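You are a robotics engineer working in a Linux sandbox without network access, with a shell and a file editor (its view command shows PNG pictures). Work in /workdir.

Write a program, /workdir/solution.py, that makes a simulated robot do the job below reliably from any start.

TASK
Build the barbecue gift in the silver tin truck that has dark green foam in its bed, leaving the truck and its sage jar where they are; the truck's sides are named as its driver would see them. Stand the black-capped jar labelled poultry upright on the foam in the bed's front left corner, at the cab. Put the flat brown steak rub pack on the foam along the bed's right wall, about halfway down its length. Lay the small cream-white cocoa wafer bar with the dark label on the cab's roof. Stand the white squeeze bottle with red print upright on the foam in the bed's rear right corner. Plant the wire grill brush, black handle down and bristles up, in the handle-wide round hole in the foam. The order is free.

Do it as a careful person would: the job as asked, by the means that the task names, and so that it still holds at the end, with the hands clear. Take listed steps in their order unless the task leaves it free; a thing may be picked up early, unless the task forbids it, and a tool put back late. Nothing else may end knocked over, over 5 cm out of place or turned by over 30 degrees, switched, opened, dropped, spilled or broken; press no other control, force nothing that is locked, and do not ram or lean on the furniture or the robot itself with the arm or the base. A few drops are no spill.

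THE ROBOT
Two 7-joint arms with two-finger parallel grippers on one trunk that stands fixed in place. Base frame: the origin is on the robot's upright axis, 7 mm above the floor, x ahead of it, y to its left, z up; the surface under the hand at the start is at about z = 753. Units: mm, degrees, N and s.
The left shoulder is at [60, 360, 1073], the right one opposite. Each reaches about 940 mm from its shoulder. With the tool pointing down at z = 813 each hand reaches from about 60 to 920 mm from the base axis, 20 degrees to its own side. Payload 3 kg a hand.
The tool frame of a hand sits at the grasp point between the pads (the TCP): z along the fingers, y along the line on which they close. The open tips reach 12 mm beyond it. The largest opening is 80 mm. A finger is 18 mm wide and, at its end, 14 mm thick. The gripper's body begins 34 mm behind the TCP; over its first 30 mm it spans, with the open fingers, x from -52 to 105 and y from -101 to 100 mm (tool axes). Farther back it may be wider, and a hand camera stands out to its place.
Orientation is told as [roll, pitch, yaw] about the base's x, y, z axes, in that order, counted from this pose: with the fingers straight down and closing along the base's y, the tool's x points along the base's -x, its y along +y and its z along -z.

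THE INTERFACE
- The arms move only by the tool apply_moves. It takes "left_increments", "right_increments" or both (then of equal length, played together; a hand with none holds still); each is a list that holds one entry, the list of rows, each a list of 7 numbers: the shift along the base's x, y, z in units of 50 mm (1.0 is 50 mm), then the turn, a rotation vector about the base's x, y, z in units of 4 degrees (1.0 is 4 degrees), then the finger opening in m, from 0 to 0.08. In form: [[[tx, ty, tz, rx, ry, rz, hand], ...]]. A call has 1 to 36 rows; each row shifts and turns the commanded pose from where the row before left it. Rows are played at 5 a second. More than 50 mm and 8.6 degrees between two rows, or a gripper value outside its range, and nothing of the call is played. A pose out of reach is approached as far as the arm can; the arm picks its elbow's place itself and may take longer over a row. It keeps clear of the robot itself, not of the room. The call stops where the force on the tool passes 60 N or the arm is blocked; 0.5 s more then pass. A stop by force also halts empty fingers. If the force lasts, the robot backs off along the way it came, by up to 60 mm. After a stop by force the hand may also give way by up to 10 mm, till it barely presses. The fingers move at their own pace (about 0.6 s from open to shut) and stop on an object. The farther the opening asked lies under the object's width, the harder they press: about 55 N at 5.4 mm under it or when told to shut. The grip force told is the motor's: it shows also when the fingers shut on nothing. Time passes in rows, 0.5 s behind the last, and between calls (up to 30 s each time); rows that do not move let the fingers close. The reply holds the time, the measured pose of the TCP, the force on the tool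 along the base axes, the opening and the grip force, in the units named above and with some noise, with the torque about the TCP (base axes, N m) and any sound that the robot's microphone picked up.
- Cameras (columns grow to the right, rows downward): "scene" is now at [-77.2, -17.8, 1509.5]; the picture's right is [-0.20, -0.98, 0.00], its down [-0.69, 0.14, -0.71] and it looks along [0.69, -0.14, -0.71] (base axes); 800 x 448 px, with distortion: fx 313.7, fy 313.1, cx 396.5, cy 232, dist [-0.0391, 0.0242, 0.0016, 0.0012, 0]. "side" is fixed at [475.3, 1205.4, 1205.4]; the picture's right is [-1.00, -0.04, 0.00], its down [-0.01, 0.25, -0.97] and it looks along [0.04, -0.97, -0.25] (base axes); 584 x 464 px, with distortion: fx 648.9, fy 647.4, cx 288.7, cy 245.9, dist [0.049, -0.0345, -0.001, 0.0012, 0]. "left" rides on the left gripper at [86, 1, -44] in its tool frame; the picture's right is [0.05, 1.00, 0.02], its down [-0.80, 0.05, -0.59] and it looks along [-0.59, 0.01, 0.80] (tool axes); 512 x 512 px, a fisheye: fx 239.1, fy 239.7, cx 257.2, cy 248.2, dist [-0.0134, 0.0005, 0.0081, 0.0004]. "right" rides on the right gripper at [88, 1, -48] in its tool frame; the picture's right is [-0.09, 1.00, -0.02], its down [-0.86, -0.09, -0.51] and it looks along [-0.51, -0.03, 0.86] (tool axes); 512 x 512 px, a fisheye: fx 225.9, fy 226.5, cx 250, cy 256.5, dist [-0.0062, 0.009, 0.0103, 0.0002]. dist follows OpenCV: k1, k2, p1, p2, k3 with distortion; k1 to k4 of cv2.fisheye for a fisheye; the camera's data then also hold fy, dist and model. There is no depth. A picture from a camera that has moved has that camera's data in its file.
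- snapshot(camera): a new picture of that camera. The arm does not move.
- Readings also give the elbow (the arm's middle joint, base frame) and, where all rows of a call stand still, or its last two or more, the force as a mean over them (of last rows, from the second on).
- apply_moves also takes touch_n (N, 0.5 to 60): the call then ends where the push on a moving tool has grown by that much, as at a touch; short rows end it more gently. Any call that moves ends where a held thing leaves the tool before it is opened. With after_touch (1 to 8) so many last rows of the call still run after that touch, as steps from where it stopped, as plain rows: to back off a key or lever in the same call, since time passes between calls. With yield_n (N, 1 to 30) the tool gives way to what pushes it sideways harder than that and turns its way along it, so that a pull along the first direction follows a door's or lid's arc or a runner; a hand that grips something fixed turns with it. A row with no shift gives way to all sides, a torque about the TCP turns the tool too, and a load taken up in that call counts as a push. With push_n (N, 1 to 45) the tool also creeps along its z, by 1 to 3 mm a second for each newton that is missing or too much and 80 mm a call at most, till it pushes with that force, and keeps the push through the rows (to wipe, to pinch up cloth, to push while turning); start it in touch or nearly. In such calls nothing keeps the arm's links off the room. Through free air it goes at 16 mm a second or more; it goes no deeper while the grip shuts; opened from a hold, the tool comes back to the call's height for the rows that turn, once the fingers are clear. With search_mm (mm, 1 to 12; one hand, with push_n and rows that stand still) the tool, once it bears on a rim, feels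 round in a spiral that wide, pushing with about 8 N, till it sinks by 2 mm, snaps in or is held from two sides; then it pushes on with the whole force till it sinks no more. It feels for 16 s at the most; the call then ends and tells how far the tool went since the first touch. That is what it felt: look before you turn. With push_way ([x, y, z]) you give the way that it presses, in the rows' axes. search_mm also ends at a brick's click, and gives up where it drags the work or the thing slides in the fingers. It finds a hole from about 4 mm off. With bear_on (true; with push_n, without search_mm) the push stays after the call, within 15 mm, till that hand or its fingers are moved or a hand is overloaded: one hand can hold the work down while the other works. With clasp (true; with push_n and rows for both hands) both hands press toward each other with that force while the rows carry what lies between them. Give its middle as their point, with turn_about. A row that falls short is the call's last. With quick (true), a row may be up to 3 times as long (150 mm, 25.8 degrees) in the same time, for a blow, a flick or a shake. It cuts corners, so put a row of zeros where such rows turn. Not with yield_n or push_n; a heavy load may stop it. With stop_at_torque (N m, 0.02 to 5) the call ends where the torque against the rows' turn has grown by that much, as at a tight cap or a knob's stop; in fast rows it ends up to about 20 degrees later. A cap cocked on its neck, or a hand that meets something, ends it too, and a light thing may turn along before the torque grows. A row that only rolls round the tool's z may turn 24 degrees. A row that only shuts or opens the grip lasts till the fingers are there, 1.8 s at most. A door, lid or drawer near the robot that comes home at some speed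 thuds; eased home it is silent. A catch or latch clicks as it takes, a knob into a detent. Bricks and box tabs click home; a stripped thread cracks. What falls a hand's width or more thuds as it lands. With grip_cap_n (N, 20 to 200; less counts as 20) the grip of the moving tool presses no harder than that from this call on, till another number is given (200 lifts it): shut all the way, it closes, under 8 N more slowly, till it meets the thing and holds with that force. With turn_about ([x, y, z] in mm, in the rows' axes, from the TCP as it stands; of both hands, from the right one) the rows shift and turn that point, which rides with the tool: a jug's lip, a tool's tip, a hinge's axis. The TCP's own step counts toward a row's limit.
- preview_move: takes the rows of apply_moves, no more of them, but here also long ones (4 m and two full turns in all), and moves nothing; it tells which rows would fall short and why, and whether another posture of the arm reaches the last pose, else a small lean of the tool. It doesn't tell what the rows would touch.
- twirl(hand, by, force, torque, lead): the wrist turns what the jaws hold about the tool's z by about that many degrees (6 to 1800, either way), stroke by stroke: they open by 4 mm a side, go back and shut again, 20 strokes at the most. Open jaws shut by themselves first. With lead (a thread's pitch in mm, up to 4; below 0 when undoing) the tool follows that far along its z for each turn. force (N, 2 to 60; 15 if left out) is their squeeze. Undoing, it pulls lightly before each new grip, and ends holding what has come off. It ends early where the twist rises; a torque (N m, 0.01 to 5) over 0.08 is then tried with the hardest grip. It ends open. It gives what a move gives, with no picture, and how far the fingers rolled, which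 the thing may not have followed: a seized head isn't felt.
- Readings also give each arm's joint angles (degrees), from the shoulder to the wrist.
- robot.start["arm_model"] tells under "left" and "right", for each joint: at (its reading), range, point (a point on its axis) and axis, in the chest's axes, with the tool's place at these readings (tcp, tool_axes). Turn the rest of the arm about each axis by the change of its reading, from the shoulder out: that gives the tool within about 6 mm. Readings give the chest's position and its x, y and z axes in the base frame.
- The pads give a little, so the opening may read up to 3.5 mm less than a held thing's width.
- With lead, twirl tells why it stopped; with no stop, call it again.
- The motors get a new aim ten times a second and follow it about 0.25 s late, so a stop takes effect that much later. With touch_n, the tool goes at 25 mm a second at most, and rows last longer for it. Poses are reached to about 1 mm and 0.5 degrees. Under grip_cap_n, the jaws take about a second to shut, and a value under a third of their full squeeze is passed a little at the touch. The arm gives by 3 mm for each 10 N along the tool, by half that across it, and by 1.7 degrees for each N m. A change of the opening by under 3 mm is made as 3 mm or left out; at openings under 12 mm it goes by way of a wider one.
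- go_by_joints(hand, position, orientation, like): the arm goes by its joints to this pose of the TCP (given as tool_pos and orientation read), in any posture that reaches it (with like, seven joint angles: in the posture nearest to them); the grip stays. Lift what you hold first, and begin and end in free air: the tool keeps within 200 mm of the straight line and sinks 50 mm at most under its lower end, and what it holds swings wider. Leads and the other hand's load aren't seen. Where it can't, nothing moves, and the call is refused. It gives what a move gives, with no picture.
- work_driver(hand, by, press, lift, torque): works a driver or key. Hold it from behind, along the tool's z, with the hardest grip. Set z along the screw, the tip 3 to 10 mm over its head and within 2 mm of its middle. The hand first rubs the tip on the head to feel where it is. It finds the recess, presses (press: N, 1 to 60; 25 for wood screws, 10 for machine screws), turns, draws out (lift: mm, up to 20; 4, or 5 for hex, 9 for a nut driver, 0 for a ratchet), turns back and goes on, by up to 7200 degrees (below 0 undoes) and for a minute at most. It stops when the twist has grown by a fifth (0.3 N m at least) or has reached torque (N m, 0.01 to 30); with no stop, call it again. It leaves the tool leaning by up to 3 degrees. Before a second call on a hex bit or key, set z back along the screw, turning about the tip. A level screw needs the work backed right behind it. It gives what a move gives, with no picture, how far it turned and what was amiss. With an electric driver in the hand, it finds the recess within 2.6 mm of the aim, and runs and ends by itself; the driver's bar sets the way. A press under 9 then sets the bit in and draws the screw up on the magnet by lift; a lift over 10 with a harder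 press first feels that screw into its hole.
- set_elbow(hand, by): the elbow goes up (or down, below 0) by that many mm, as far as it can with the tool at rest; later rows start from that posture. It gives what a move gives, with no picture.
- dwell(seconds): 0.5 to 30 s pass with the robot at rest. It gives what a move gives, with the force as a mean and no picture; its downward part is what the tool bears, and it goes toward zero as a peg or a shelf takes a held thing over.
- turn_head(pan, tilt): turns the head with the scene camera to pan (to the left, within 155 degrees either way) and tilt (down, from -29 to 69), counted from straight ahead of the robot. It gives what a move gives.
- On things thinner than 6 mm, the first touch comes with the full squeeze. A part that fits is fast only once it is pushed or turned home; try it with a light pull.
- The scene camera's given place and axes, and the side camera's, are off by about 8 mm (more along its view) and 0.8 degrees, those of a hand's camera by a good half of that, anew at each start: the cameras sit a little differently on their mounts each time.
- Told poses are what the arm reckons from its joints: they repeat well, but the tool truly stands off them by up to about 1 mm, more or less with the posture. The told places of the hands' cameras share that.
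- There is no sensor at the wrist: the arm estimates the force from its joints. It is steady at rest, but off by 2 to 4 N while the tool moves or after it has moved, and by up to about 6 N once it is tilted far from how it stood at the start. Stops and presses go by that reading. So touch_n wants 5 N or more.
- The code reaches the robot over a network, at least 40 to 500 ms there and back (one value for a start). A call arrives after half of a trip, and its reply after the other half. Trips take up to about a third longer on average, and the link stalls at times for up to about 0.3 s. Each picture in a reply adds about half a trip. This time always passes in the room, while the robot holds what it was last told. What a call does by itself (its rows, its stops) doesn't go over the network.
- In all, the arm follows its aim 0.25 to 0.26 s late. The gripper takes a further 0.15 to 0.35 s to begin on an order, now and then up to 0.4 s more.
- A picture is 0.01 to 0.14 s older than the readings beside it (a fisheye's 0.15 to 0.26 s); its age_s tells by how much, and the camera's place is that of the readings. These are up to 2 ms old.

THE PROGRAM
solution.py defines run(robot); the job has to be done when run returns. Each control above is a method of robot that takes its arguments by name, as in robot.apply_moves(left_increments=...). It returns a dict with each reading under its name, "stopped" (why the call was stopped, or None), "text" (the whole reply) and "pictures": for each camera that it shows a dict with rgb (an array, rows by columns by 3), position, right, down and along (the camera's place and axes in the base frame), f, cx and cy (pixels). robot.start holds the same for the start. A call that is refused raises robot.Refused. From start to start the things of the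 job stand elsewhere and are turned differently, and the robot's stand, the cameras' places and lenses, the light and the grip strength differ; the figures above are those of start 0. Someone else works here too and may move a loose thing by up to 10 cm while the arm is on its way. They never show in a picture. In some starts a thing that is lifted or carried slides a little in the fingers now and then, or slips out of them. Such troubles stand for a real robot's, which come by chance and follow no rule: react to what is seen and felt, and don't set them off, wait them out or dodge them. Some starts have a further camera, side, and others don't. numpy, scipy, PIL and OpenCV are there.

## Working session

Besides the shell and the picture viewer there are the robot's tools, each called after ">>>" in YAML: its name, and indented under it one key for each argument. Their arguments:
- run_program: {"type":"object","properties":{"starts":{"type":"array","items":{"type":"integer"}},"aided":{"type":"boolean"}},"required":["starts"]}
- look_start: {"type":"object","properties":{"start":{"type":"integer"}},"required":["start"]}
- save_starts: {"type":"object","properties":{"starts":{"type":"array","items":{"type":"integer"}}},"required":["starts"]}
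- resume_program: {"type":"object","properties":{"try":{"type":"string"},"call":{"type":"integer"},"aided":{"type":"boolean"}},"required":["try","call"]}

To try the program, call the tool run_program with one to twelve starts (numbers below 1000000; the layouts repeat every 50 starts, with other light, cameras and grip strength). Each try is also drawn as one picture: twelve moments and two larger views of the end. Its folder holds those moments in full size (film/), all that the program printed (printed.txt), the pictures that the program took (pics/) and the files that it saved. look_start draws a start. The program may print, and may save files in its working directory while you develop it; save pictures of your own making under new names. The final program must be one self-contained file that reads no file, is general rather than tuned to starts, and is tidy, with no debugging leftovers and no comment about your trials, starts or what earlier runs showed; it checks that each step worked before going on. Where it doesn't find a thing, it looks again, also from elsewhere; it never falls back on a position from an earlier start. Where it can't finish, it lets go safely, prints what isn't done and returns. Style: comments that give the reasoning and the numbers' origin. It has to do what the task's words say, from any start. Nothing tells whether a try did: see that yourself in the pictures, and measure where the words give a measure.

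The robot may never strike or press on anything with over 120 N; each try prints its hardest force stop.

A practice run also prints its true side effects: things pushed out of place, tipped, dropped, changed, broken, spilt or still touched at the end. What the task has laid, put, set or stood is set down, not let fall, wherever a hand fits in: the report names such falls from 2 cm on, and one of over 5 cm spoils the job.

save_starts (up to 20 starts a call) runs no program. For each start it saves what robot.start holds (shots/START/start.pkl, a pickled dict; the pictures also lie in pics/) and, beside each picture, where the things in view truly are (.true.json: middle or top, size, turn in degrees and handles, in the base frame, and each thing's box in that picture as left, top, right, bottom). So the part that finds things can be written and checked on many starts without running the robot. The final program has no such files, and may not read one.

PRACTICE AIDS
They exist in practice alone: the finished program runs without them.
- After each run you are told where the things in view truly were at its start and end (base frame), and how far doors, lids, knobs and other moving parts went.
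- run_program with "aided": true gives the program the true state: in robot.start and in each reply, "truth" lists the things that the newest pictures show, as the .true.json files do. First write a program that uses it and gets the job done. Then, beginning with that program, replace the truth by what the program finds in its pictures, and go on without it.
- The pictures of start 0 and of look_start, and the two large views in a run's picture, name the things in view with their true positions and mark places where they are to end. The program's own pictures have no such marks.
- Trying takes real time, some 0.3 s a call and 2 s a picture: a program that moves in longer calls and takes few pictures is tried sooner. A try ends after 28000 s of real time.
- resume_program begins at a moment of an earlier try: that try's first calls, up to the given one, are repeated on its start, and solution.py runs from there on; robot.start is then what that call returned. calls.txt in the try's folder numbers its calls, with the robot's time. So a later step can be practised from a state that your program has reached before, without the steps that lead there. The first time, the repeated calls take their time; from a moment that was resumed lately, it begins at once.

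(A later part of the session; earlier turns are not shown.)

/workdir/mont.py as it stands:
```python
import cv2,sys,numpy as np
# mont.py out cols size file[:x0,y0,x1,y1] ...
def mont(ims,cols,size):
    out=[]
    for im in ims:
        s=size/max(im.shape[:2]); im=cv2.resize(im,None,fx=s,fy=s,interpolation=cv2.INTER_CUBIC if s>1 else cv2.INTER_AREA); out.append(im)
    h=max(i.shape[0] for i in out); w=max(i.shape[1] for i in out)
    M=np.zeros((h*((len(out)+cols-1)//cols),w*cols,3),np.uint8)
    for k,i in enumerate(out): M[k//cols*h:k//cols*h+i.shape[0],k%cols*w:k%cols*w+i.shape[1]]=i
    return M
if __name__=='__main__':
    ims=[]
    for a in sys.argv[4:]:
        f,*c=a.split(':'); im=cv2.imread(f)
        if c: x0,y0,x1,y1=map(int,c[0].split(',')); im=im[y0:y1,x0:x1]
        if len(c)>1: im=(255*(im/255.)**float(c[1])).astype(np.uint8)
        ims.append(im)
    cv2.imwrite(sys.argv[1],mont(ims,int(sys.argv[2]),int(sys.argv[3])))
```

```bash
cd /workdir && cat dev.py dev_truth.py build.py ed.py data.py show.py fk.sh; ls; ls runs | tail -40
```

```text
# ---- development harness (never part of the final file)
import pickle,sys,time,traceback
np.set_printoptions(linewidth=220,suppress=True)
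SH=[]; G={'truth':{}}
def log(*a):
    with open('log.txt','a') as f: print('%6.1f'%G['job'].left.readings['t'],*a,file=f)
TN={'cocoa wafer bar':'cocoa candy bar'}
def truth_of(thing):
    for t in G.get('last') or []:
        if t['name']==TN.get(thing.name,thing.name): return t
def inhand(arm):
    t=arm.held and truth_of(arm.held)
    return 'inhand %s tilt %s'%(apply(inverse(arm.tool),t['centre']).round(1),t['tilt']) if t else ''
def err(thing):
    try:
        P=true_poses(list(G['truth'].values()))[thing.name]
        return 'err %s yaw %.1f'%((thing.place-apply(P,thing.middle)).round(1),(heading(thing.pose[:3,1])-heading(P[:3,1])+90)%180-90)
    except Exception as e: return 'at %s'%(None if thing.pose is None else thing.place.round())
def wrap(cls,name):
    def deco(f):
        old=getattr(cls,name); setattr(cls,name,lambda *a,**k:f(old,*a,**k))
    return deco
def note(reply):
    G['last']=reply.get('truth')
    for t in G['last'] or []:
        n=t['name']; o=G['truth'].get(n)
        if o and 'centre' in t and n in('poultry jar','steak rub pack','cocoa candy bar','squeeze bottle','grill brush','tin gift truck','garlic jar','paprika jar'):
            d=np.subtract(t['centre'],o['centre'])
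            if np.abs(d).max()>1.5 and not any(a.held and TN.get(a.held.name,a.held.name)==n for a in G['job'].arms): log('   TRUE MOVE',n,d,'tilt',t['tilt'])
        G['truth'][n]=t
@wrap(Arm,'call')
def _(old,arm,control,**k):
    try: return old(arm,control,**k)
    finally:
        r=arm.readings; note(r)
        if control!='dwell': log('   .',arm.side[0],[f.name for f in traceback.extract_stack() if f.name not in('_','<lambda>','play')][-1],arm.tool[:3,3].round(1),arm.posture.round().astype(int),'F',arm.reading('wrist_force'),'o',arm.opening,arm.reading('grasp_force'),(r['stopped'] or '')[:30],inhand(arm))
@wrap(Arm,'view')
def _(old,arm,reply):
    v=old(arm,reply)
    if 'job' in G: note(reply)
    tag=[f.name for f in traceback.extract_stack() if f.name not in('_','<lambda>','look','look_at','<listcomp>')][-1]+' '+G.get('thing','')
    SH.append(dict(pic=reply['pictures'][arm.side],cam=arm.side,tag=tag,tool=arm.tool,open=arm.opening,truth=reply.get('truth'),hold=arm.hold if arm.held else None,held=arm.held and arm.held.name,error=arm.mount.error,
      poses=[(type(t).__name__,t.pose,t.placed) for t in G['job'].planner.things] if 'job' in G else None))
    if 'job' in G: log('  look',len(SH)-1,tag)
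    return v
@wrap(Survey,'sightings')
def _(old,s,thing,*a,**k):
    keep=thing.least_merit; thing.least_merit=keep*0.6; r=old(s,thing,*a,**k); thing.least_merit=keep
    log('  sightings',thing.name,len(s.views),[(round(float(m),2),apply(w,thing.middle).round().tolist()) for m,w in r]); return [e for e in r if e[0]>keep]
@wrap(Job,'follow')
def _(old,job,thing,view):
    r=old(job,thing,view); log(' follow',thing.name,r,err(thing)); return r
@wrap(Job,'track_truck')
def _(old,job,*a,**k):
    r=old(job,*a,**k); log(' track',r,err(job.truck)); return r
@wrap(Job,'survey')
def _(old,job):
    old(job)
    for t in job.planner.things: log('SURVEY',t.name,err(t))
@wrap(Planner,'transfer')
def _(old,p,arm,thing,*a):
    t0=time.time(); r=old(p,arm,thing,*a); log('  transfer',arm.side,thing.name,round(r[0],1),r.take and '%.1f %.1f tilt %d az %d'%(r.take.cost,r.give.cost,round(angle_between(r.give.tool[:3,2],-UP)),round(heading(r.give.tool[:3,2])-heading(p.things[0].pose[:3,0]))),'%.1fs'%(time.time()-t0)); return r
@wrap(Job,'go')
def _(old,job,arm,tool,*a,**k):
    r=old(job,arm,tool,*a,**k)
    if not r: log('  NOWAY',arm.side,tool[:3,3].round(),len(job.planner.postures_at(arm,tool)),job.planner.hand_gap(tool[None],arm.opening,arm.held).round())
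    return r
@wrap(Job,'deliver')
def _(old,job,thing):
    G['thing']=thing.name; log('DELIVER',thing.name)
    try: return old(job,thing)
    except Setback as e: log('SETBACK',e); raise
_fih=fit_in_hand
def fit_in_hand(thing,hold,view):
    r=_fih(thing,hold,view); d=inverse(hold)@r[1]; t=truth_of(thing)
    log(' HOLD',thing.name,'e %.2f foot'%r[0],d[:3,3].round(1),'rot',Rotation.from_matrix(d[:3,:3]).as_rotvec(degrees=True).round(1),'tilt %.1f true'%angle_between((view.tool@r[1])[:3,2],UP),t and t['tilt']); return r
def result(job):
    P=true_poses(list(G['truth'].values()))
    if 'truck' in P: print('RES',' '.join('%s %s/%s'%(t.name.split()[-1],(inverse(P['truck'])@P[t.name]-t.goal)[:3,3].round().astype(int).tolist(),G['truth'][TN.get(t.name,t.name)]['tilt']) for t in job.gifts if t.name in P))
def main(job): job.run()
def run(robot):
    G['job']=job=Job(robot); note(robot.start)
    try: main(job); result(job)
    except Exception: log(traceback.format_exc()); print(traceback.format_exc()[-200:])
    finally: pickle.dump(SH,open('shots.pkl','wb'))
def true_poses(things):
    T={t['name']:t for t in things}; P={}
    def up(n,h,dy=0):
        t=T[n]; return pose(turn('z',t['yaw']+dy),np.array(t['centre'])-[0,0,h])
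    if 'round foam hole' in T:
        loc={"truck bed's front left corner":(38,1.9,43),"truck bed's right side":(7,-66.9,48),'gift truck roof':(87,-26,121),"truck bed's rear right corner":(-77.8,-51.5,45),'round foam hole':(0,0,17)}
        R=turn('z',T['round foam hole']['yaw'])
        P['truck']=pose(R,np.mean([np.array(T[n]['top'])-R@p for n,p in loc.items() if n in T],0))
    if 'steak rub pack' in T: P['steak rub pack']=up('steak rub pack',48,90)
    if 'poultry jar' in T: P['poultry jar']=up('poultry jar',47)
    if 'cocoa candy bar' in T: P['cocoa wafer bar']=up('cocoa candy bar',6.5)
    if 'squeeze bottle' in T: P['squeeze bottle']=up('squeeze bottle',85.5)
    if 'grill brush' in T:
        t=T['grill brush']
        if t['tilt']>45:
            R=turn('z',t['yaw']+90); P['grill brush']=pose(np.array([-UP,-R[:,1],-R[:,0]]).T,np.array(t['centre'])+R@[174.5,26.2,0])
        else:
            R=turn('z',t['yaw']); P['grill brush']=pose(R,np.array(t['centre'])+R@[-26.2,0,-174.5])
    return P
import sys,re,glob
parts=[re.sub(r'^from [a-z]_\w+ import \*\n','',open(f).read(),flags=re.M).strip('\n') for f in sys.argv[1:]]
open('solution.py','w').write('\n\n\n'.join(parts)+'\n')
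import re
A,B,C,D,E,F=['src/%s.py'%n for n in 'a_camera b_things c_sight d_arm e_plan f_job'.split()]
def sub(f,a,b):
    s=open(f).read(); assert s.count(a)==1,(f,a,s.count(a)); open(f,'w').write(s.replace(a,b))
def redef(f,name,text):
    """replace a def (any indent) up to the next line of the same or lower indent"""
    s=open(f).read(); ms=list(re.finditer(r'^( *)def %s\('%name,s,flags=re.M)); assert len(ms)==1,(name,len(ms)); m=ms[0]; n=len(m.group(1))
    e=re.compile(r'\n+(?= {0,%d}\S)'%n).search(s,m.end()); end=e.start() if e else len(s)-1
    open(f,'w').write(s[:m.start()]+text.strip('\n')+s[end:] if text else s[:m.start()]+s[e.end():])
import sys,pickle,glob,time; sys.path.insert(0,'src')
from f_job import *
from mont import mont
exec(open('dev_truth.py').read())
np.set_printoptions(linewidth=200,suppress=True)
def load(run):
    S=pickle.load(open(f'runs/{run}/shots.pkl','rb')); M={'left':Mount(),'right':Mount()}; V=[]
    for s in S:
        v=View(s['pic'],s['tool'],s['open'],M[s['cam']]); v.tag=s['tag']; v.cam=s['cam']; v.truth=s.get('truth'); v.hold=s.get('hold'); v.extra=s; V.append(v)
    return V,M
def ortho(v,F,xr,yr,s=3,gam=1,grid=20):
    xs=np.arange(xr[0],xr[1],1/s); ys=np.arange(yr[1],yr[0],-1/s); X,Y=np.meshgrid(xs,ys)
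    uv=v.project(apply(F,np.stack([X,Y,0*X],-1))).astype(np.float32)
    im=cv2.remap(v.rgb,uv[...,0],uv[...,1],cv2.INTER_CUBIC)[:,:,::-1]; im=(255*(im/255.)**gam).astype(np.uint8).copy()
    if grid:
        for x in range(int(np.ceil(xr[0]/grid))*grid,xr[1],grid):
            cv2.putText(im,str(x),(int((x-xr[0])*s)-8,12),0,0.35,(0,200,0),1)
            for y in range(int(np.ceil(yr[0]/grid))*grid,yr[1],grid):
                cv2.circle(im,(int((x-xr[0])*s),int((yr[1]-y)*s)),1,(0,200,0),-1)
                cv2.putText(im,str(y),(0,int((yr[1]-y)*s)+4),0,0.35,(0,200,0),1)
    return im
RUNS=['005_start1','006_start2','006_start3','006_start4','006_start5']
def loadc(run):
    V,M=load(run); C=pickle.load(open('v/cal.pkl','rb'))
    for h in M: M[h].error=C[run,h]
    return V,M
def overlay(v,thing,where,s=4,size=None,gam=0.6,dots=True,col=(0,255,0),im=None):
    d=thing.edges(apply(inverse(where),v.eye)); px=v.project(apply(where,d[:,0]))
    c=(px.min(0)+px.max(0))/2; half=size or (np.ptp(px,axis=0).max()/2+12)
    W=640 if s is None or s<20 else s; k=W/(2*half)
    A=np.array([[k,0,W/2-k*c[0]],[0,k,W/2-k*c[1]]])
    im=cv2.warpAffine((255*(v.rgb[:,:,::-1]/255.)**gam).astype(np.uint8),A,(W,W),flags=cv2.INTER_CUBIC)
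    if dots:
        for p in px@A[:,:2].T+A[:,2]: cv2.circle(im,(int(p[0]*8),int(p[1]*8)),7,col,-1,cv2.LINE_AA,3)
    return im
def loadj(run):
    V,M=load(run)
    for v in V: M[v.cam].error=v.extra['error']
    if np.allclose(M['right'].error,np.eye(4)):
        keep=M['left'].error; calibrate(V[:12]); M['left'].error=keep
    return V,M
def alltruth(V,i=None):
    T={}
    for v in V[:None if i is None else i+1]: T.update({t['name']:t for t in v.truth or []})
    return T
def runs(n): return sorted([r[5:] for r in glob.glob('runs/%03d_*'%n)],key=lambda r:int(r.split('start')[1]))
import sys,pickle,cv2,numpy as np,glob
from mont import mont
# show.py run[_startN] cols size pattern...
a=sys.argv[1].split('_'); R=glob.glob(f'runs/{int(a[0]):03d}_'+('start'+a[1] if len(a)>1 else '*'))[0]; S=pickle.load(open(R+'/shots.pkl','rb'))
ims=[]
for i,s in enumerate(S):
    if any(p==str(i) or (not p.isdigit() and p in s['tag']) for p in sys.argv[4:]):
        im=(255*(s['pic']['rgb'][:,:,::-1]/255.)**0.7).astype(np.uint8).copy(); cv2.putText(im,f"{i} {s['tag']}",(5,505),0,0.7,(0,255,0),2); ims.append(im)
cv2.imwrite('v/a.png',mont(ims,int(sys.argv[2]),int(sys.argv[3])))
(OMP_NUM_THREADS=1 python3 ${1:-fake.py} 0 9 > v/f0.txt 2>&1 &  OMP_NUM_THREADS=1 python3 ${1:-fake.py} 10 19 > v/f1.txt 2>&1; wait); cat v/f0.txt v/f1.txt | uniq
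aided.py
base.py
build.py
cam.py
data.py
dev.py
dev_truth.py
ed.py
fake.py
fk.sh
labels.py
mont.py
pics
runs
shots
show.py
solution.py
src
start0
summ.py
t1.py
t10.py
t11.py
t12.py
t13.py
t14.py
t15.py
t16.py
t17.py
t2.py
t3.py
t4.py
t5.py
t6.py
t7.py
t8.py
t9.py
v
x_labels.py
x_t.py
002_start0
003_start0
004_start0
005_start1
006_start0
006_start2
006_start3
006_start4
006_start5
006_start6
007_start0
007_start6
008_start19
008_start7
009_start3
009_start4
009_start7
009_start8
010_start0
010_start1
010_start2
010_start3
011_start2
012_start0
013_start0
013_start1
013_start2
013_start5
013_start53
013_start54
```

```bash
cd /workdir && python3 show.py 10_1 5 380 check_hold && cp v/a.png v/b.png && python3 show.py 13_53 5 380 check_hold put_down lower
```

```text
(no output)
```

View /workdir/v/b.png

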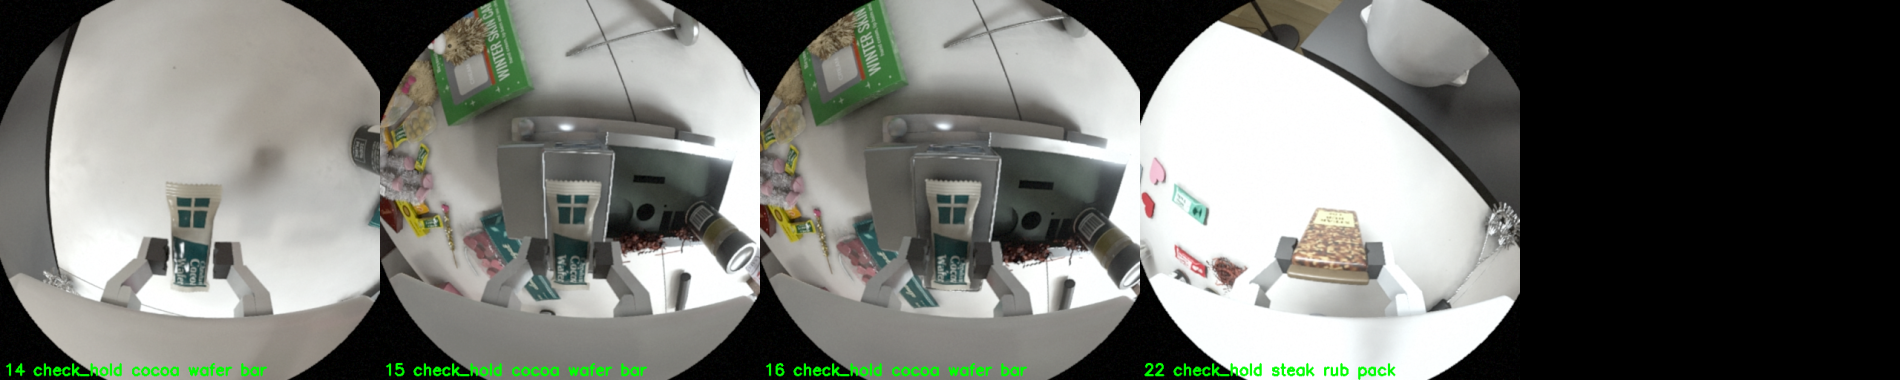

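```bash
cd /workdir && python3 show.py 10_0 5 380 check_hold && cp v/a.png v/b.png && python3 show.py 13_53 5 380 check_hold put_down lower; grep -c . runs/013_*/log.txt
```

```text
runs/013_start0/log.txt:253
runs/013_start1/log.txt:86
runs/013_start2/log.txt:92
runs/013_start5/log.txt:92
runs/013_start53/log.txt:354
runs/013_start54/log.txt:150
```

View /workdir/v/a.png

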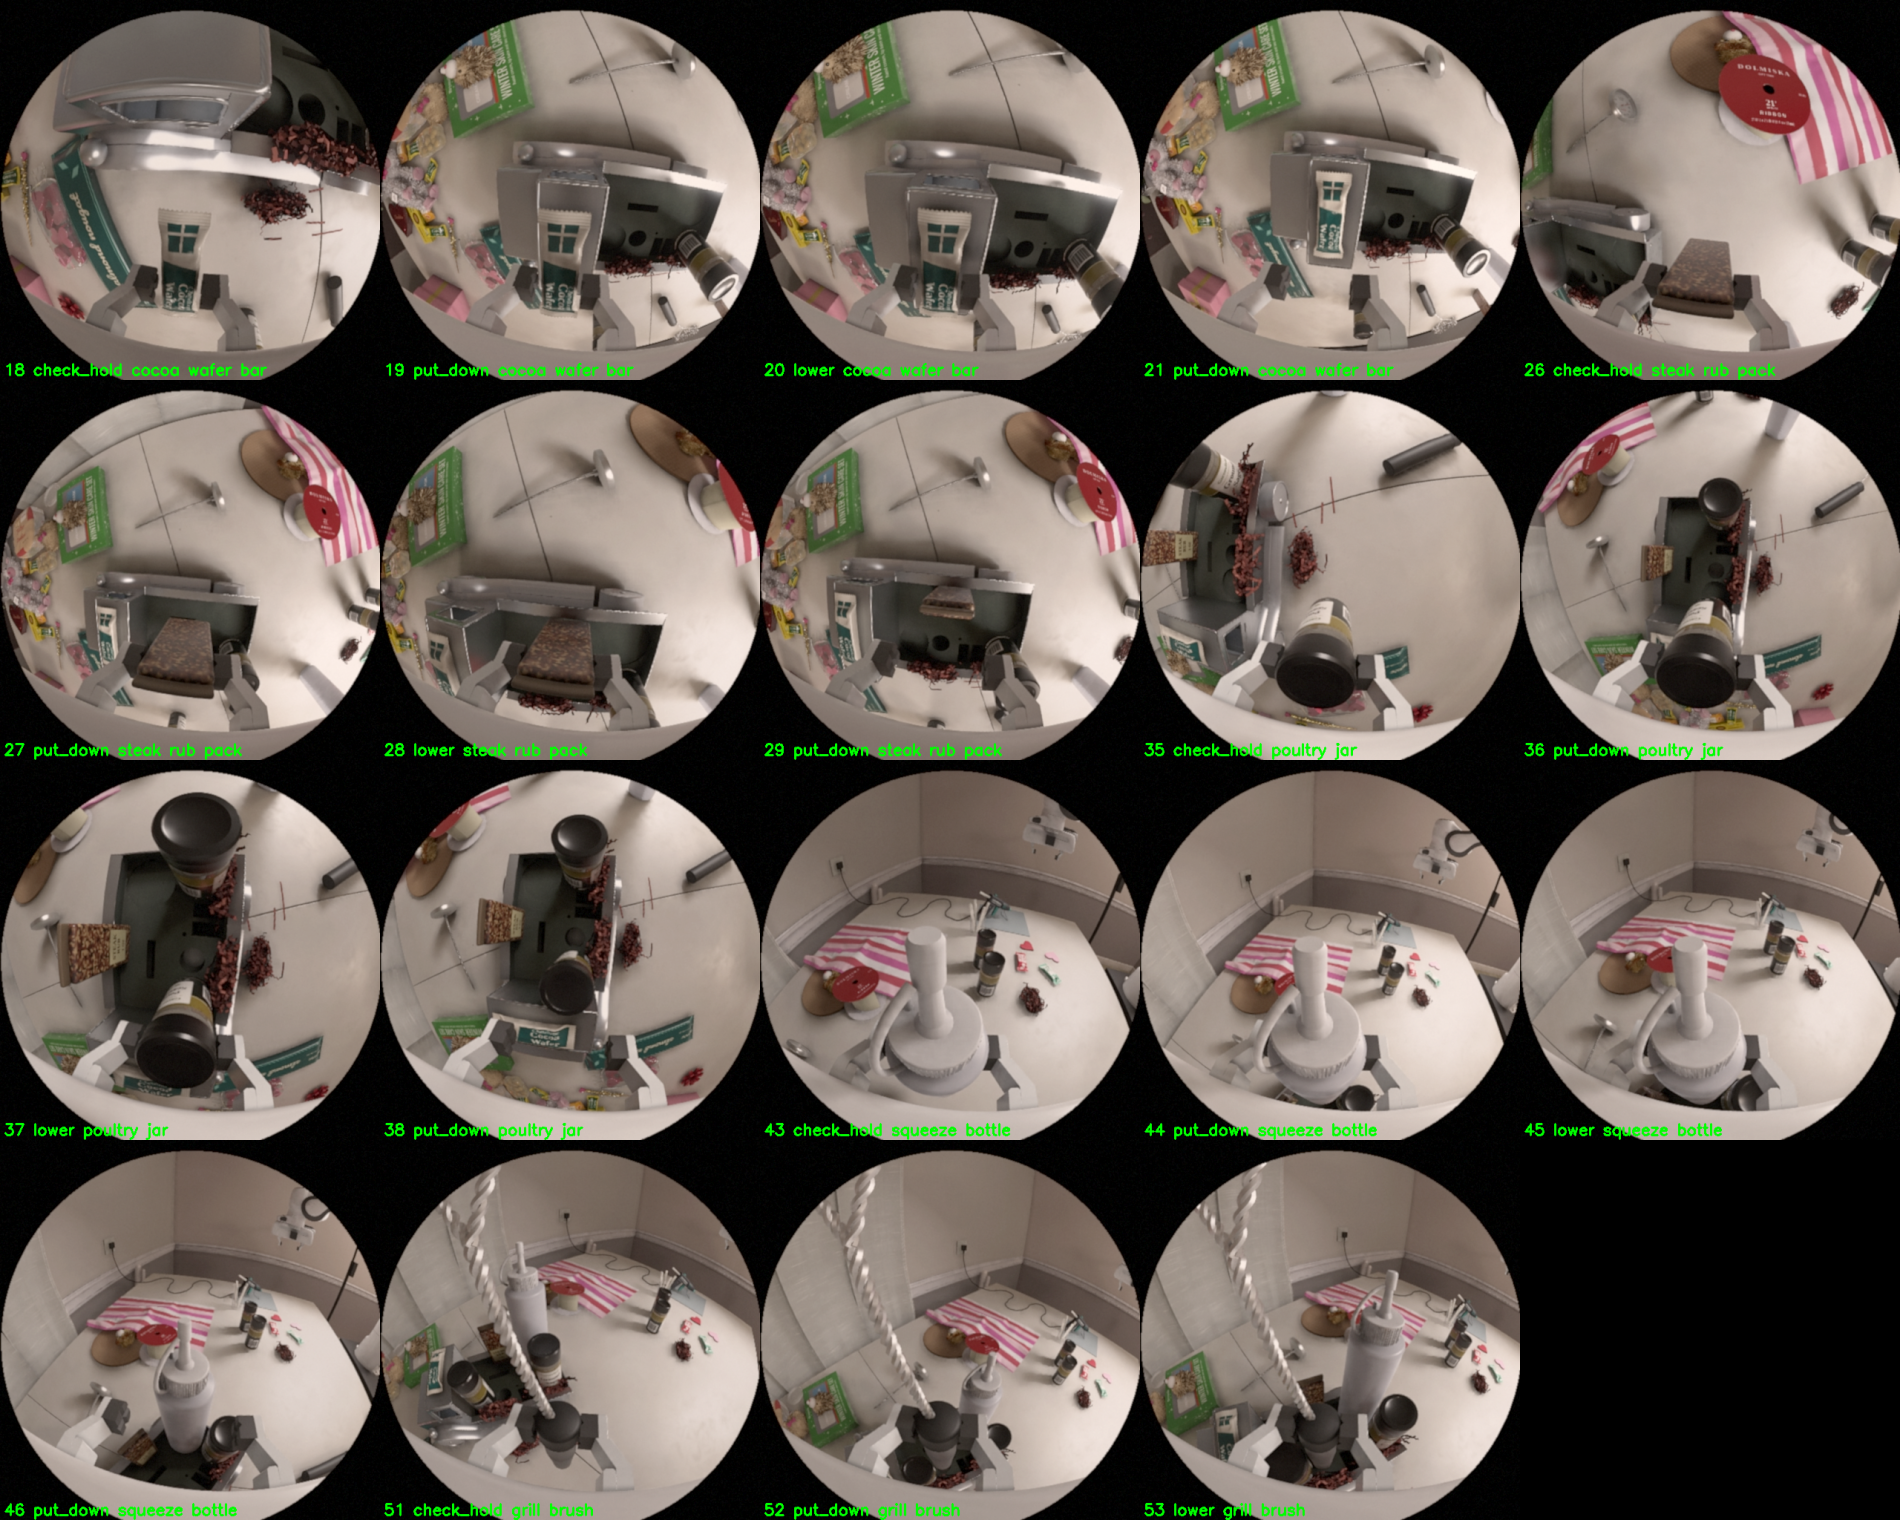

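```bash
cd /workdir && grep -h -E "inhand|HOLD|DELIVER|SETBACK" runs/013_start53/log.txt | sed -E 's/\[[ 0-9-]+\] F/F/; s/  +/ /g' | awk 'NR<=118' | cut -c1-150 | sed -E 's/F \[[^]]*\]//' 
```

```text
 80.6 DELIVER cocoa wafer bar
 124.5 . l slide [330.2 453.8 820.4]  o 27.6 18.0 inhand [-1.7 0.4 10.3] tilt 0
 126.0 . l swing [330.6 454.2 845.5]  o 27.6 18.0 inhand [-1. 0.5 10.6] tilt 0
 127.7 . l swing [430.4 419.4 845.6]  o 13.2 0.0 stopped (left hand): the held inhand [-20. 12.7 77.2] tilt 0
 127.7 SETBACK it slipped out of the fingers
 155.5 DELIVER cocoa wafer bar
 172.8 . l slide [433.9 416.9 820.3]  o 27.6 17.8 inhand [-2.7 0.2 9.9] tilt 0
 173.8 . l swing [433.8 416.7 844.8]  o 27.6 17.7 inhand [-2.5 0.4 9.5] tilt 0
 175.4 . l swing [498. 374.4 844.6]  o 27.6 18.0 inhand [-3. 0.6 10.2] tilt 7
 177.0 . l swing [562.9 330.9 845.2]  o 27.2 16.7 inhand [-3.2 0.7 11.9] tilt 11
 178.6 . l swing [627.3 289. 844.5]  o 27.2 18.0 inhand [-2.5 1.4 12.3] tilt 9
 180.2 . l swing [692. 246.4 844.6]  o 27.2 17.7 inhand [-2.1 0.9 13.5] tilt 3
 181.2 HOLD cocoa wafer bar e 0.72 foot [-3. -0.4 -1.6] rot [ 0.1 -4.5 -0.5] tilt 4.5 true 3
 183.2 . l swing [691.4 247.8 930.2]  o 27.2 17.9 inhand [-2.5 1.4 14. ] tilt 3
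 184.3 . l swing [727.2 233.7 929.4]  o 27.2 17.6 inhand [-2.6 0.6 14.2] tilt 4
 185.3 . l swing [762.2 219.6 929.1]  o 27.2 18.2 inhand [-2.3 0.5 13.9] tilt 5
 186.4 . l swing [797.3 205.2 928.9]  o 27.2 17.7 inhand [-1.8 1.1 13.8] tilt 6
 187.6 . l swing [832.6 191.5 928.9]  o 27.2 17.7 inhand [-2.1 0.3 13.8] tilt 8
 190.5 . l feel [832.4 192.5 903.6]  o 27.2 17.4 inhand [-1.8 0.4 13.5] tilt 8
 192.4 . l slide [832.7 191.4 903.8]  o 27.2 18.3 inhand [-2.2 0.3 13.6] tilt 7
 193.2 . l slide [832.4 192.7 903.2]  o 27.2 17.7 inhand [-1.9 0.4 14.1] tilt 7
 194.0 . l slide [832.8 191.4 903.7]  o 27.2 18.0 inhand [-2.1 0.4 13.5] tilt 8
 194.8 . l slide [832.6 191.8 903.6]  o 27.2 17.7 inhand [-1.8 0.7 13.5] tilt 8
 196.8 . l feel [834.1 191.9 898.9]  o 27.2 18.3 stopped in row 8 (left hand): inhand [-2.2 1. 12.7] tilt 0
 218.2 DELIVER steak rub pack
 239.1 . l slide [ 391.6 -127. 880.1]  o 40.0 18.3 inhand [-11.2 -0.6 25.8] tilt 0
 240.7 . l swing [ 391.1 -126.8 965.5]  o 40.0 18.6 inhand [-11.5 -0.1 26.1] tilt 0
 242.8 . l swing [462.9 75.2 965.6]  o 40.0 17.9 inhand [-11.1 0.7 25.8] tilt 13
 244.3 . l swing [568.5 25.1 965.1]  o 40.0 17.9 inhand [-11.4 0.2 25.8] tilt 17
 245.7 . l swing [674.9 -24.9 964.9]  o 40.0 18.6 inhand [-11.5 0.5 26.1] tilt 13
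 247.3 . l swing [779.8 -73.7 965.4]  o 40.0 18.2 inhand [-11.4 1. 26. ] tilt 1
 248.2 . l swing [779.8 -73.9 896.8]  o 40.0 18.5 inhand [-10. 1.4 26. ] tilt 1
 249.2 HOLD steak rub pack e 0.99 foot [-1.3 -0.6 -4.4] rot [-0.3 -0.9 -0. ] tilt 0.8 true 1
 251.4 . l swing [780.7 -73.2 945.8]  o 40.0 18.7 inhand [-10.9 1.4 25.6] tilt 1
 252.3 . l swing [792.8 -35.9 946. ]  o 40.0 18.4 inhand [-10.1 1.3 26.2] tilt 1
 253.2 . l swing [806.1 2.7 945.6]  o 40.0 18.6 inhand [-10.2 1.2 25.7] tilt 1
 254.1 . l swing [818.8 41.5 959. ]  o 40.0 18.0 inhand [-10.2 0.9 26.1] tilt 1
 255.1 . l swing [831.8 80. 979.9]  o 40.0 18.3 inhand [-10.2 0.5 26. ] tilt 1
 260.5 . l feel [832.2 79.8 893.3]  o 40.0 18.3 inhand [-10.3 1.6 26.4] tilt 1
 262.4 . l slide [831.8 80.8 893.4]  o 40.0 18.7 inhand [-10.1 1.2 26.6] tilt 1
 263.2 . l slide [831.9 80.1 892.8]  o 40.0 18.5 inhand [-10. 1.7 26. ] tilt 1
 266.0 . l feel [832.8 79.8 882.4]  o 40.0 17.9 stopped in row 10 (left hand): inhand [-10.3 1.4 26.5] tilt 1
 287.2 DELIVER poultry jar
 318.3 . l slide [535.1 223.4 892. ]  o 43.8 36.7 inhand [-14.4 -0.7 38.4] tilt 1
 320.0 . l swing [676.6 221.6 905.7]  o 43.8 37.3 inhand [-13.6 -0.5 38.4] tilt 1
 321.0 HOLD poultry jar e 0.77 foot [-2.6 -0.8 -0.6] rot [ 0. 0.3 -0. ] tilt 0.4 true 1
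 323.4 . l swing [675.7 221.8 954.5]  o 43.8 36.7 inhand [-13.3 -0.6 38.3] tilt 0
 324.3 . l swing [687. 179.1 954.9]  o 43.8 37.3 inhand [-13.7 -1. 38.5] tilt 1
 325.2 . l swing [696.3 136.7 954.9]  o 43.8 36.6 inhand [-14. -0.6 38.4] tilt 1
 326.4 . l swing [739.8 145.3 967.1]  o 43.8 37.9 inhand [-13.3 -0.4 38.9] tilt 1
 327.6 . l swing [782.8 154.4 988.3]  o 43.8 36.5 inhand [-14.1 -0.2 38.8] tilt 1
 333.0 . l feel [782.9 154. 900.2]  o 43.8 36.6 inhand [-13.5 -0.3 38.9] tilt 1
 335.0 . l slide [782.1 153.9 901.9]  o 43.8 37.3 inhand [-13.8 -1. 38.5] tilt 1
 335.7 . l slide [782.4 154. 900.5]  o 43.8 36.9 inhand [-13.5 -0.7 38.2] tilt 1
 338.5 . l feel [782.4 154.1 889.4]  o 43.8 37.1 stopped in row 11 (left hand): inhand [-13.7 -0.8 39.1] tilt 1
 353.9 DELIVER squeeze bottle
 375.6 . l slide [ 551.2 -126.5 943.7]  o 48.4 26.6 inhand [-53.1 0.3 13.2] tilt 0
 377.0 . l swing [707.9 -71.6 958.2]  o 48.4 27.0 inhand [-52.5 1.1 13.7] tilt 0
 378.2 HOLD squeeze bottle e 0.64 foot [-6.5 0.5 -1.5] rot [ 0.3 1.9 -0. ] tilt 2.1 true 0
 380.9 . l swing [775.3 -84.1 979. ]  o 48.4 26.4 inhand [-53.4 0.6 13.7] tilt 1
 381.8 . l swing [778. -46.3 999.3]  o 48.4 26.3 inhand [-52.7 0.3 13.4] tilt 2
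 382.6 . l swing [ 782.1 -9.9 1020.2]  o 48.0 25.8 inhand [-58.4 -0.1 9.8] tilt 2
 383.5 . l swing [ 786.1 28.1 1041.6]  o 48.2 25.9 inhand [-58.8 -0.1 10. ] tilt 2
 388.8 . l feel [786.4 28.3 954.2]  o 48.0 25.8 inhand [-58.2 0.1 10.6] tilt 2
 390.7 . l slide [786.3 28.2 954.5]  o 48.0 25.6 inhand [-58.6 -0.1 10.6] tilt 2
 392.8 . l feel [786.4 27.9 948.9]  o 48.0 25.4 stopped in row 8 (left hand): inhand [-59. -0. 10.4] tilt 1
 408.7 DELIVER grill brush
 432.4 . l slide [403.7 38. 820.5]  o 25.2 37.4 inhand [ 25.5 -26.4 -3.1] tilt 91
 434.9 . l swing [502.8 -71.8 856.4]  o 25.0 37.4 inhand [ 26.4 -26.2 0.2] tilt 80
 436.6 . l swing [ 602.8 -181.1 893.7]  o 25.0 37.2 inhand [ 26.7 -26.2 2.3] tilt 59
 438.4 . l swing [618. -33.7 930.1]  o 25.2 37.3 inhand [ 26.4 -25.7 3.9] tilt 35
 440.2 . l swing [633.7 112.9 967.1]  o 25.2 37.1 inhand [ 26.1 -26. 3.4] tilt 7
 441.2 HOLD grill brush e 0.96 foot [-18.4 -0.9 4.9] rot [-0.3 6.7 -0. ] tilt 6.6 true 7
 443.7 . l swing [ 768.6 122.4 1043.5]  o 25.2 36.8 inhand [ 25.6 -25.5 3.9] tilt 1
 449.0 . l feel [768.3 122.1 957.5]  o 25.0 36.7 inhand [ 22.8 -25.2 5.2] tilt 0
 451.0 . l slide [768.3 122.3 957.6]  o 25.0 36.7 inhand [ 22.8 -25.1 5.5] tilt 0
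 456.1 . l feel [768.8 122.2 928.1]  o 25.0 37.1 stopped in row 23 (left hand): inhand [ 23.3 -25.5 5.6] tilt 0
 457.3 . l slide [768.4 122.2 956.9]  o 25.0 37.3 inhand [ 22.4 -25.1 5.2] tilt 1
 458.0 . l slide [766.6 122.2 957.2]  o 25.0 37.2 inhand [ 23.2 -25.8 5.5] tilt 0
 463.0 . l feel [766.8 122. 928. ]  o 25.0 37.2 stopped in row 22 (left hand): inhand [ 23.4 -25.7 5.2] tilt 0
 464.1 . l slide [766.8 122.3 956.8]  o 25.0 36.6 inhand [ 22.6 -25.5 5.6] tilt 0
 465.1 . l slide [770.1 121.8 957. ]  o 25.0 37.4 inhand [ 23.4 -25. 5.7] tilt 1
 465.9 . l slide [770. 121.9 957.4]  o 25.0 37.3 inhand [ 22.9 -25.6 5.3] tilt 0
 466.6 . l slide [770.9 122.1 957.2]  o 25.0 36.7 inhand [ 23.2 -25.5 5.4] tilt 0
 467.4 . l slide [770.1 122. 956.7]  o 25.0 37.4 inhand [ 22.5 -25.6 5.1] tilt 0
 472.5 . l feel [770.4 122.2 928. ]  o 25.0 37.6 stopped in row 22 (left hand): inhand [ 23.2 -25.2 5. ] tilt 0
 473.6 . l slide [770.2 122.3 956.6]  o 25.0 36.8 inhand [ 22.6 -25.3 5.3] tilt 1
 474.4 . l slide [767.6 123.8 958.4]  o 25.0 37.1 inhand [ 23. -25.5 6.3] tilt 0
 479.4 . l feel [767.6 123.6 928.2]  o 25.0 36.8 stopped in row 22 (left hand): inhand [ 23.4 -25.4 6. ] tilt 1
 480.6 . l slide [767.6 123.8 956.5]  o 25.0 36.9 inhand [ 23. -25.9 5.3] tilt 1
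 481.5 . l slide [767.2 120.3 957.4]  o 25.0 36.9 inhand [ 22.8 -25.4 5.3] tilt 1
 486.6 . l feel [767. 120.5 928. ]  o 25.0 36.7 stopped in row 23 (left hand): inhand [ 23.2 -25.4 5.5] tilt 0
 487.8 . l slide [767.2 119.9 956.6]  o 25.0 37.4 inhand [ 23.7 -25. 5.6] tilt 0
 488.7 . l slide [769.6 124.2 958. ]  o 25.0 37.3 inhand [ 23.4 -25.7 5.7] tilt 0
 489.5 . l slide [769. 123.9 956.7]  o 25.0 36.4 inhand [ 22.7 -25.1 5.8] tilt 1
 490.3 . l slide [770. 123.9 956.6]  o 25.0 37.1 inhand [ 22.7 -25.6 5.2] tilt 1
 491.0 . l slide [769.7 124.2 957.6]  o 25.0 36.6 inhand [ 22.9 -25.6 5.5] tilt 1
 496.1 . l feel [769.3 124. 928. ]  o 25.0 36.5 stopped in row 23 (left hand): inhand [ 23.3 -25.3 4.9] tilt 1
 497.3 . l slide [768.9 123.9 956.7]  o 25.0 37.4 inhand [ 22.7 -25.7 5.2] tilt 1
 498.0 . l slide [769.5 121. 956.8]  o 25.0 36.7 inhand [ 22.6 -25.1 5.1] tilt 1
 498.8 . l slide [769.6 119.8 958. ]  o 25.0 37.4 inhand [ 23.3 -25.5 6. ] tilt 0
 499.6 . l slide [769.4 121. 956.8]  o 25.0 37.5 inhand [ 22.7 -26. 5.5] tilt 1
 500.3 . l slide [769.5 120. 956.5]  o 25.0 36.8 inhand [ 22.8 -25.1 5. ] tilt 1
 505.3 . l feel [769.7 120.3 928.1]  o 25.0 37.1 stopped in row 22 (left hand): inhand [ 23.4 -25.5 5.6] tilt 1
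 506.5 . l slide [768.7 120. 956.2]  o 25.0 37.3 inhand [ 23.2 -25.7 5.4] tilt 1
 506.5 SETBACK it didn't come to stand
```

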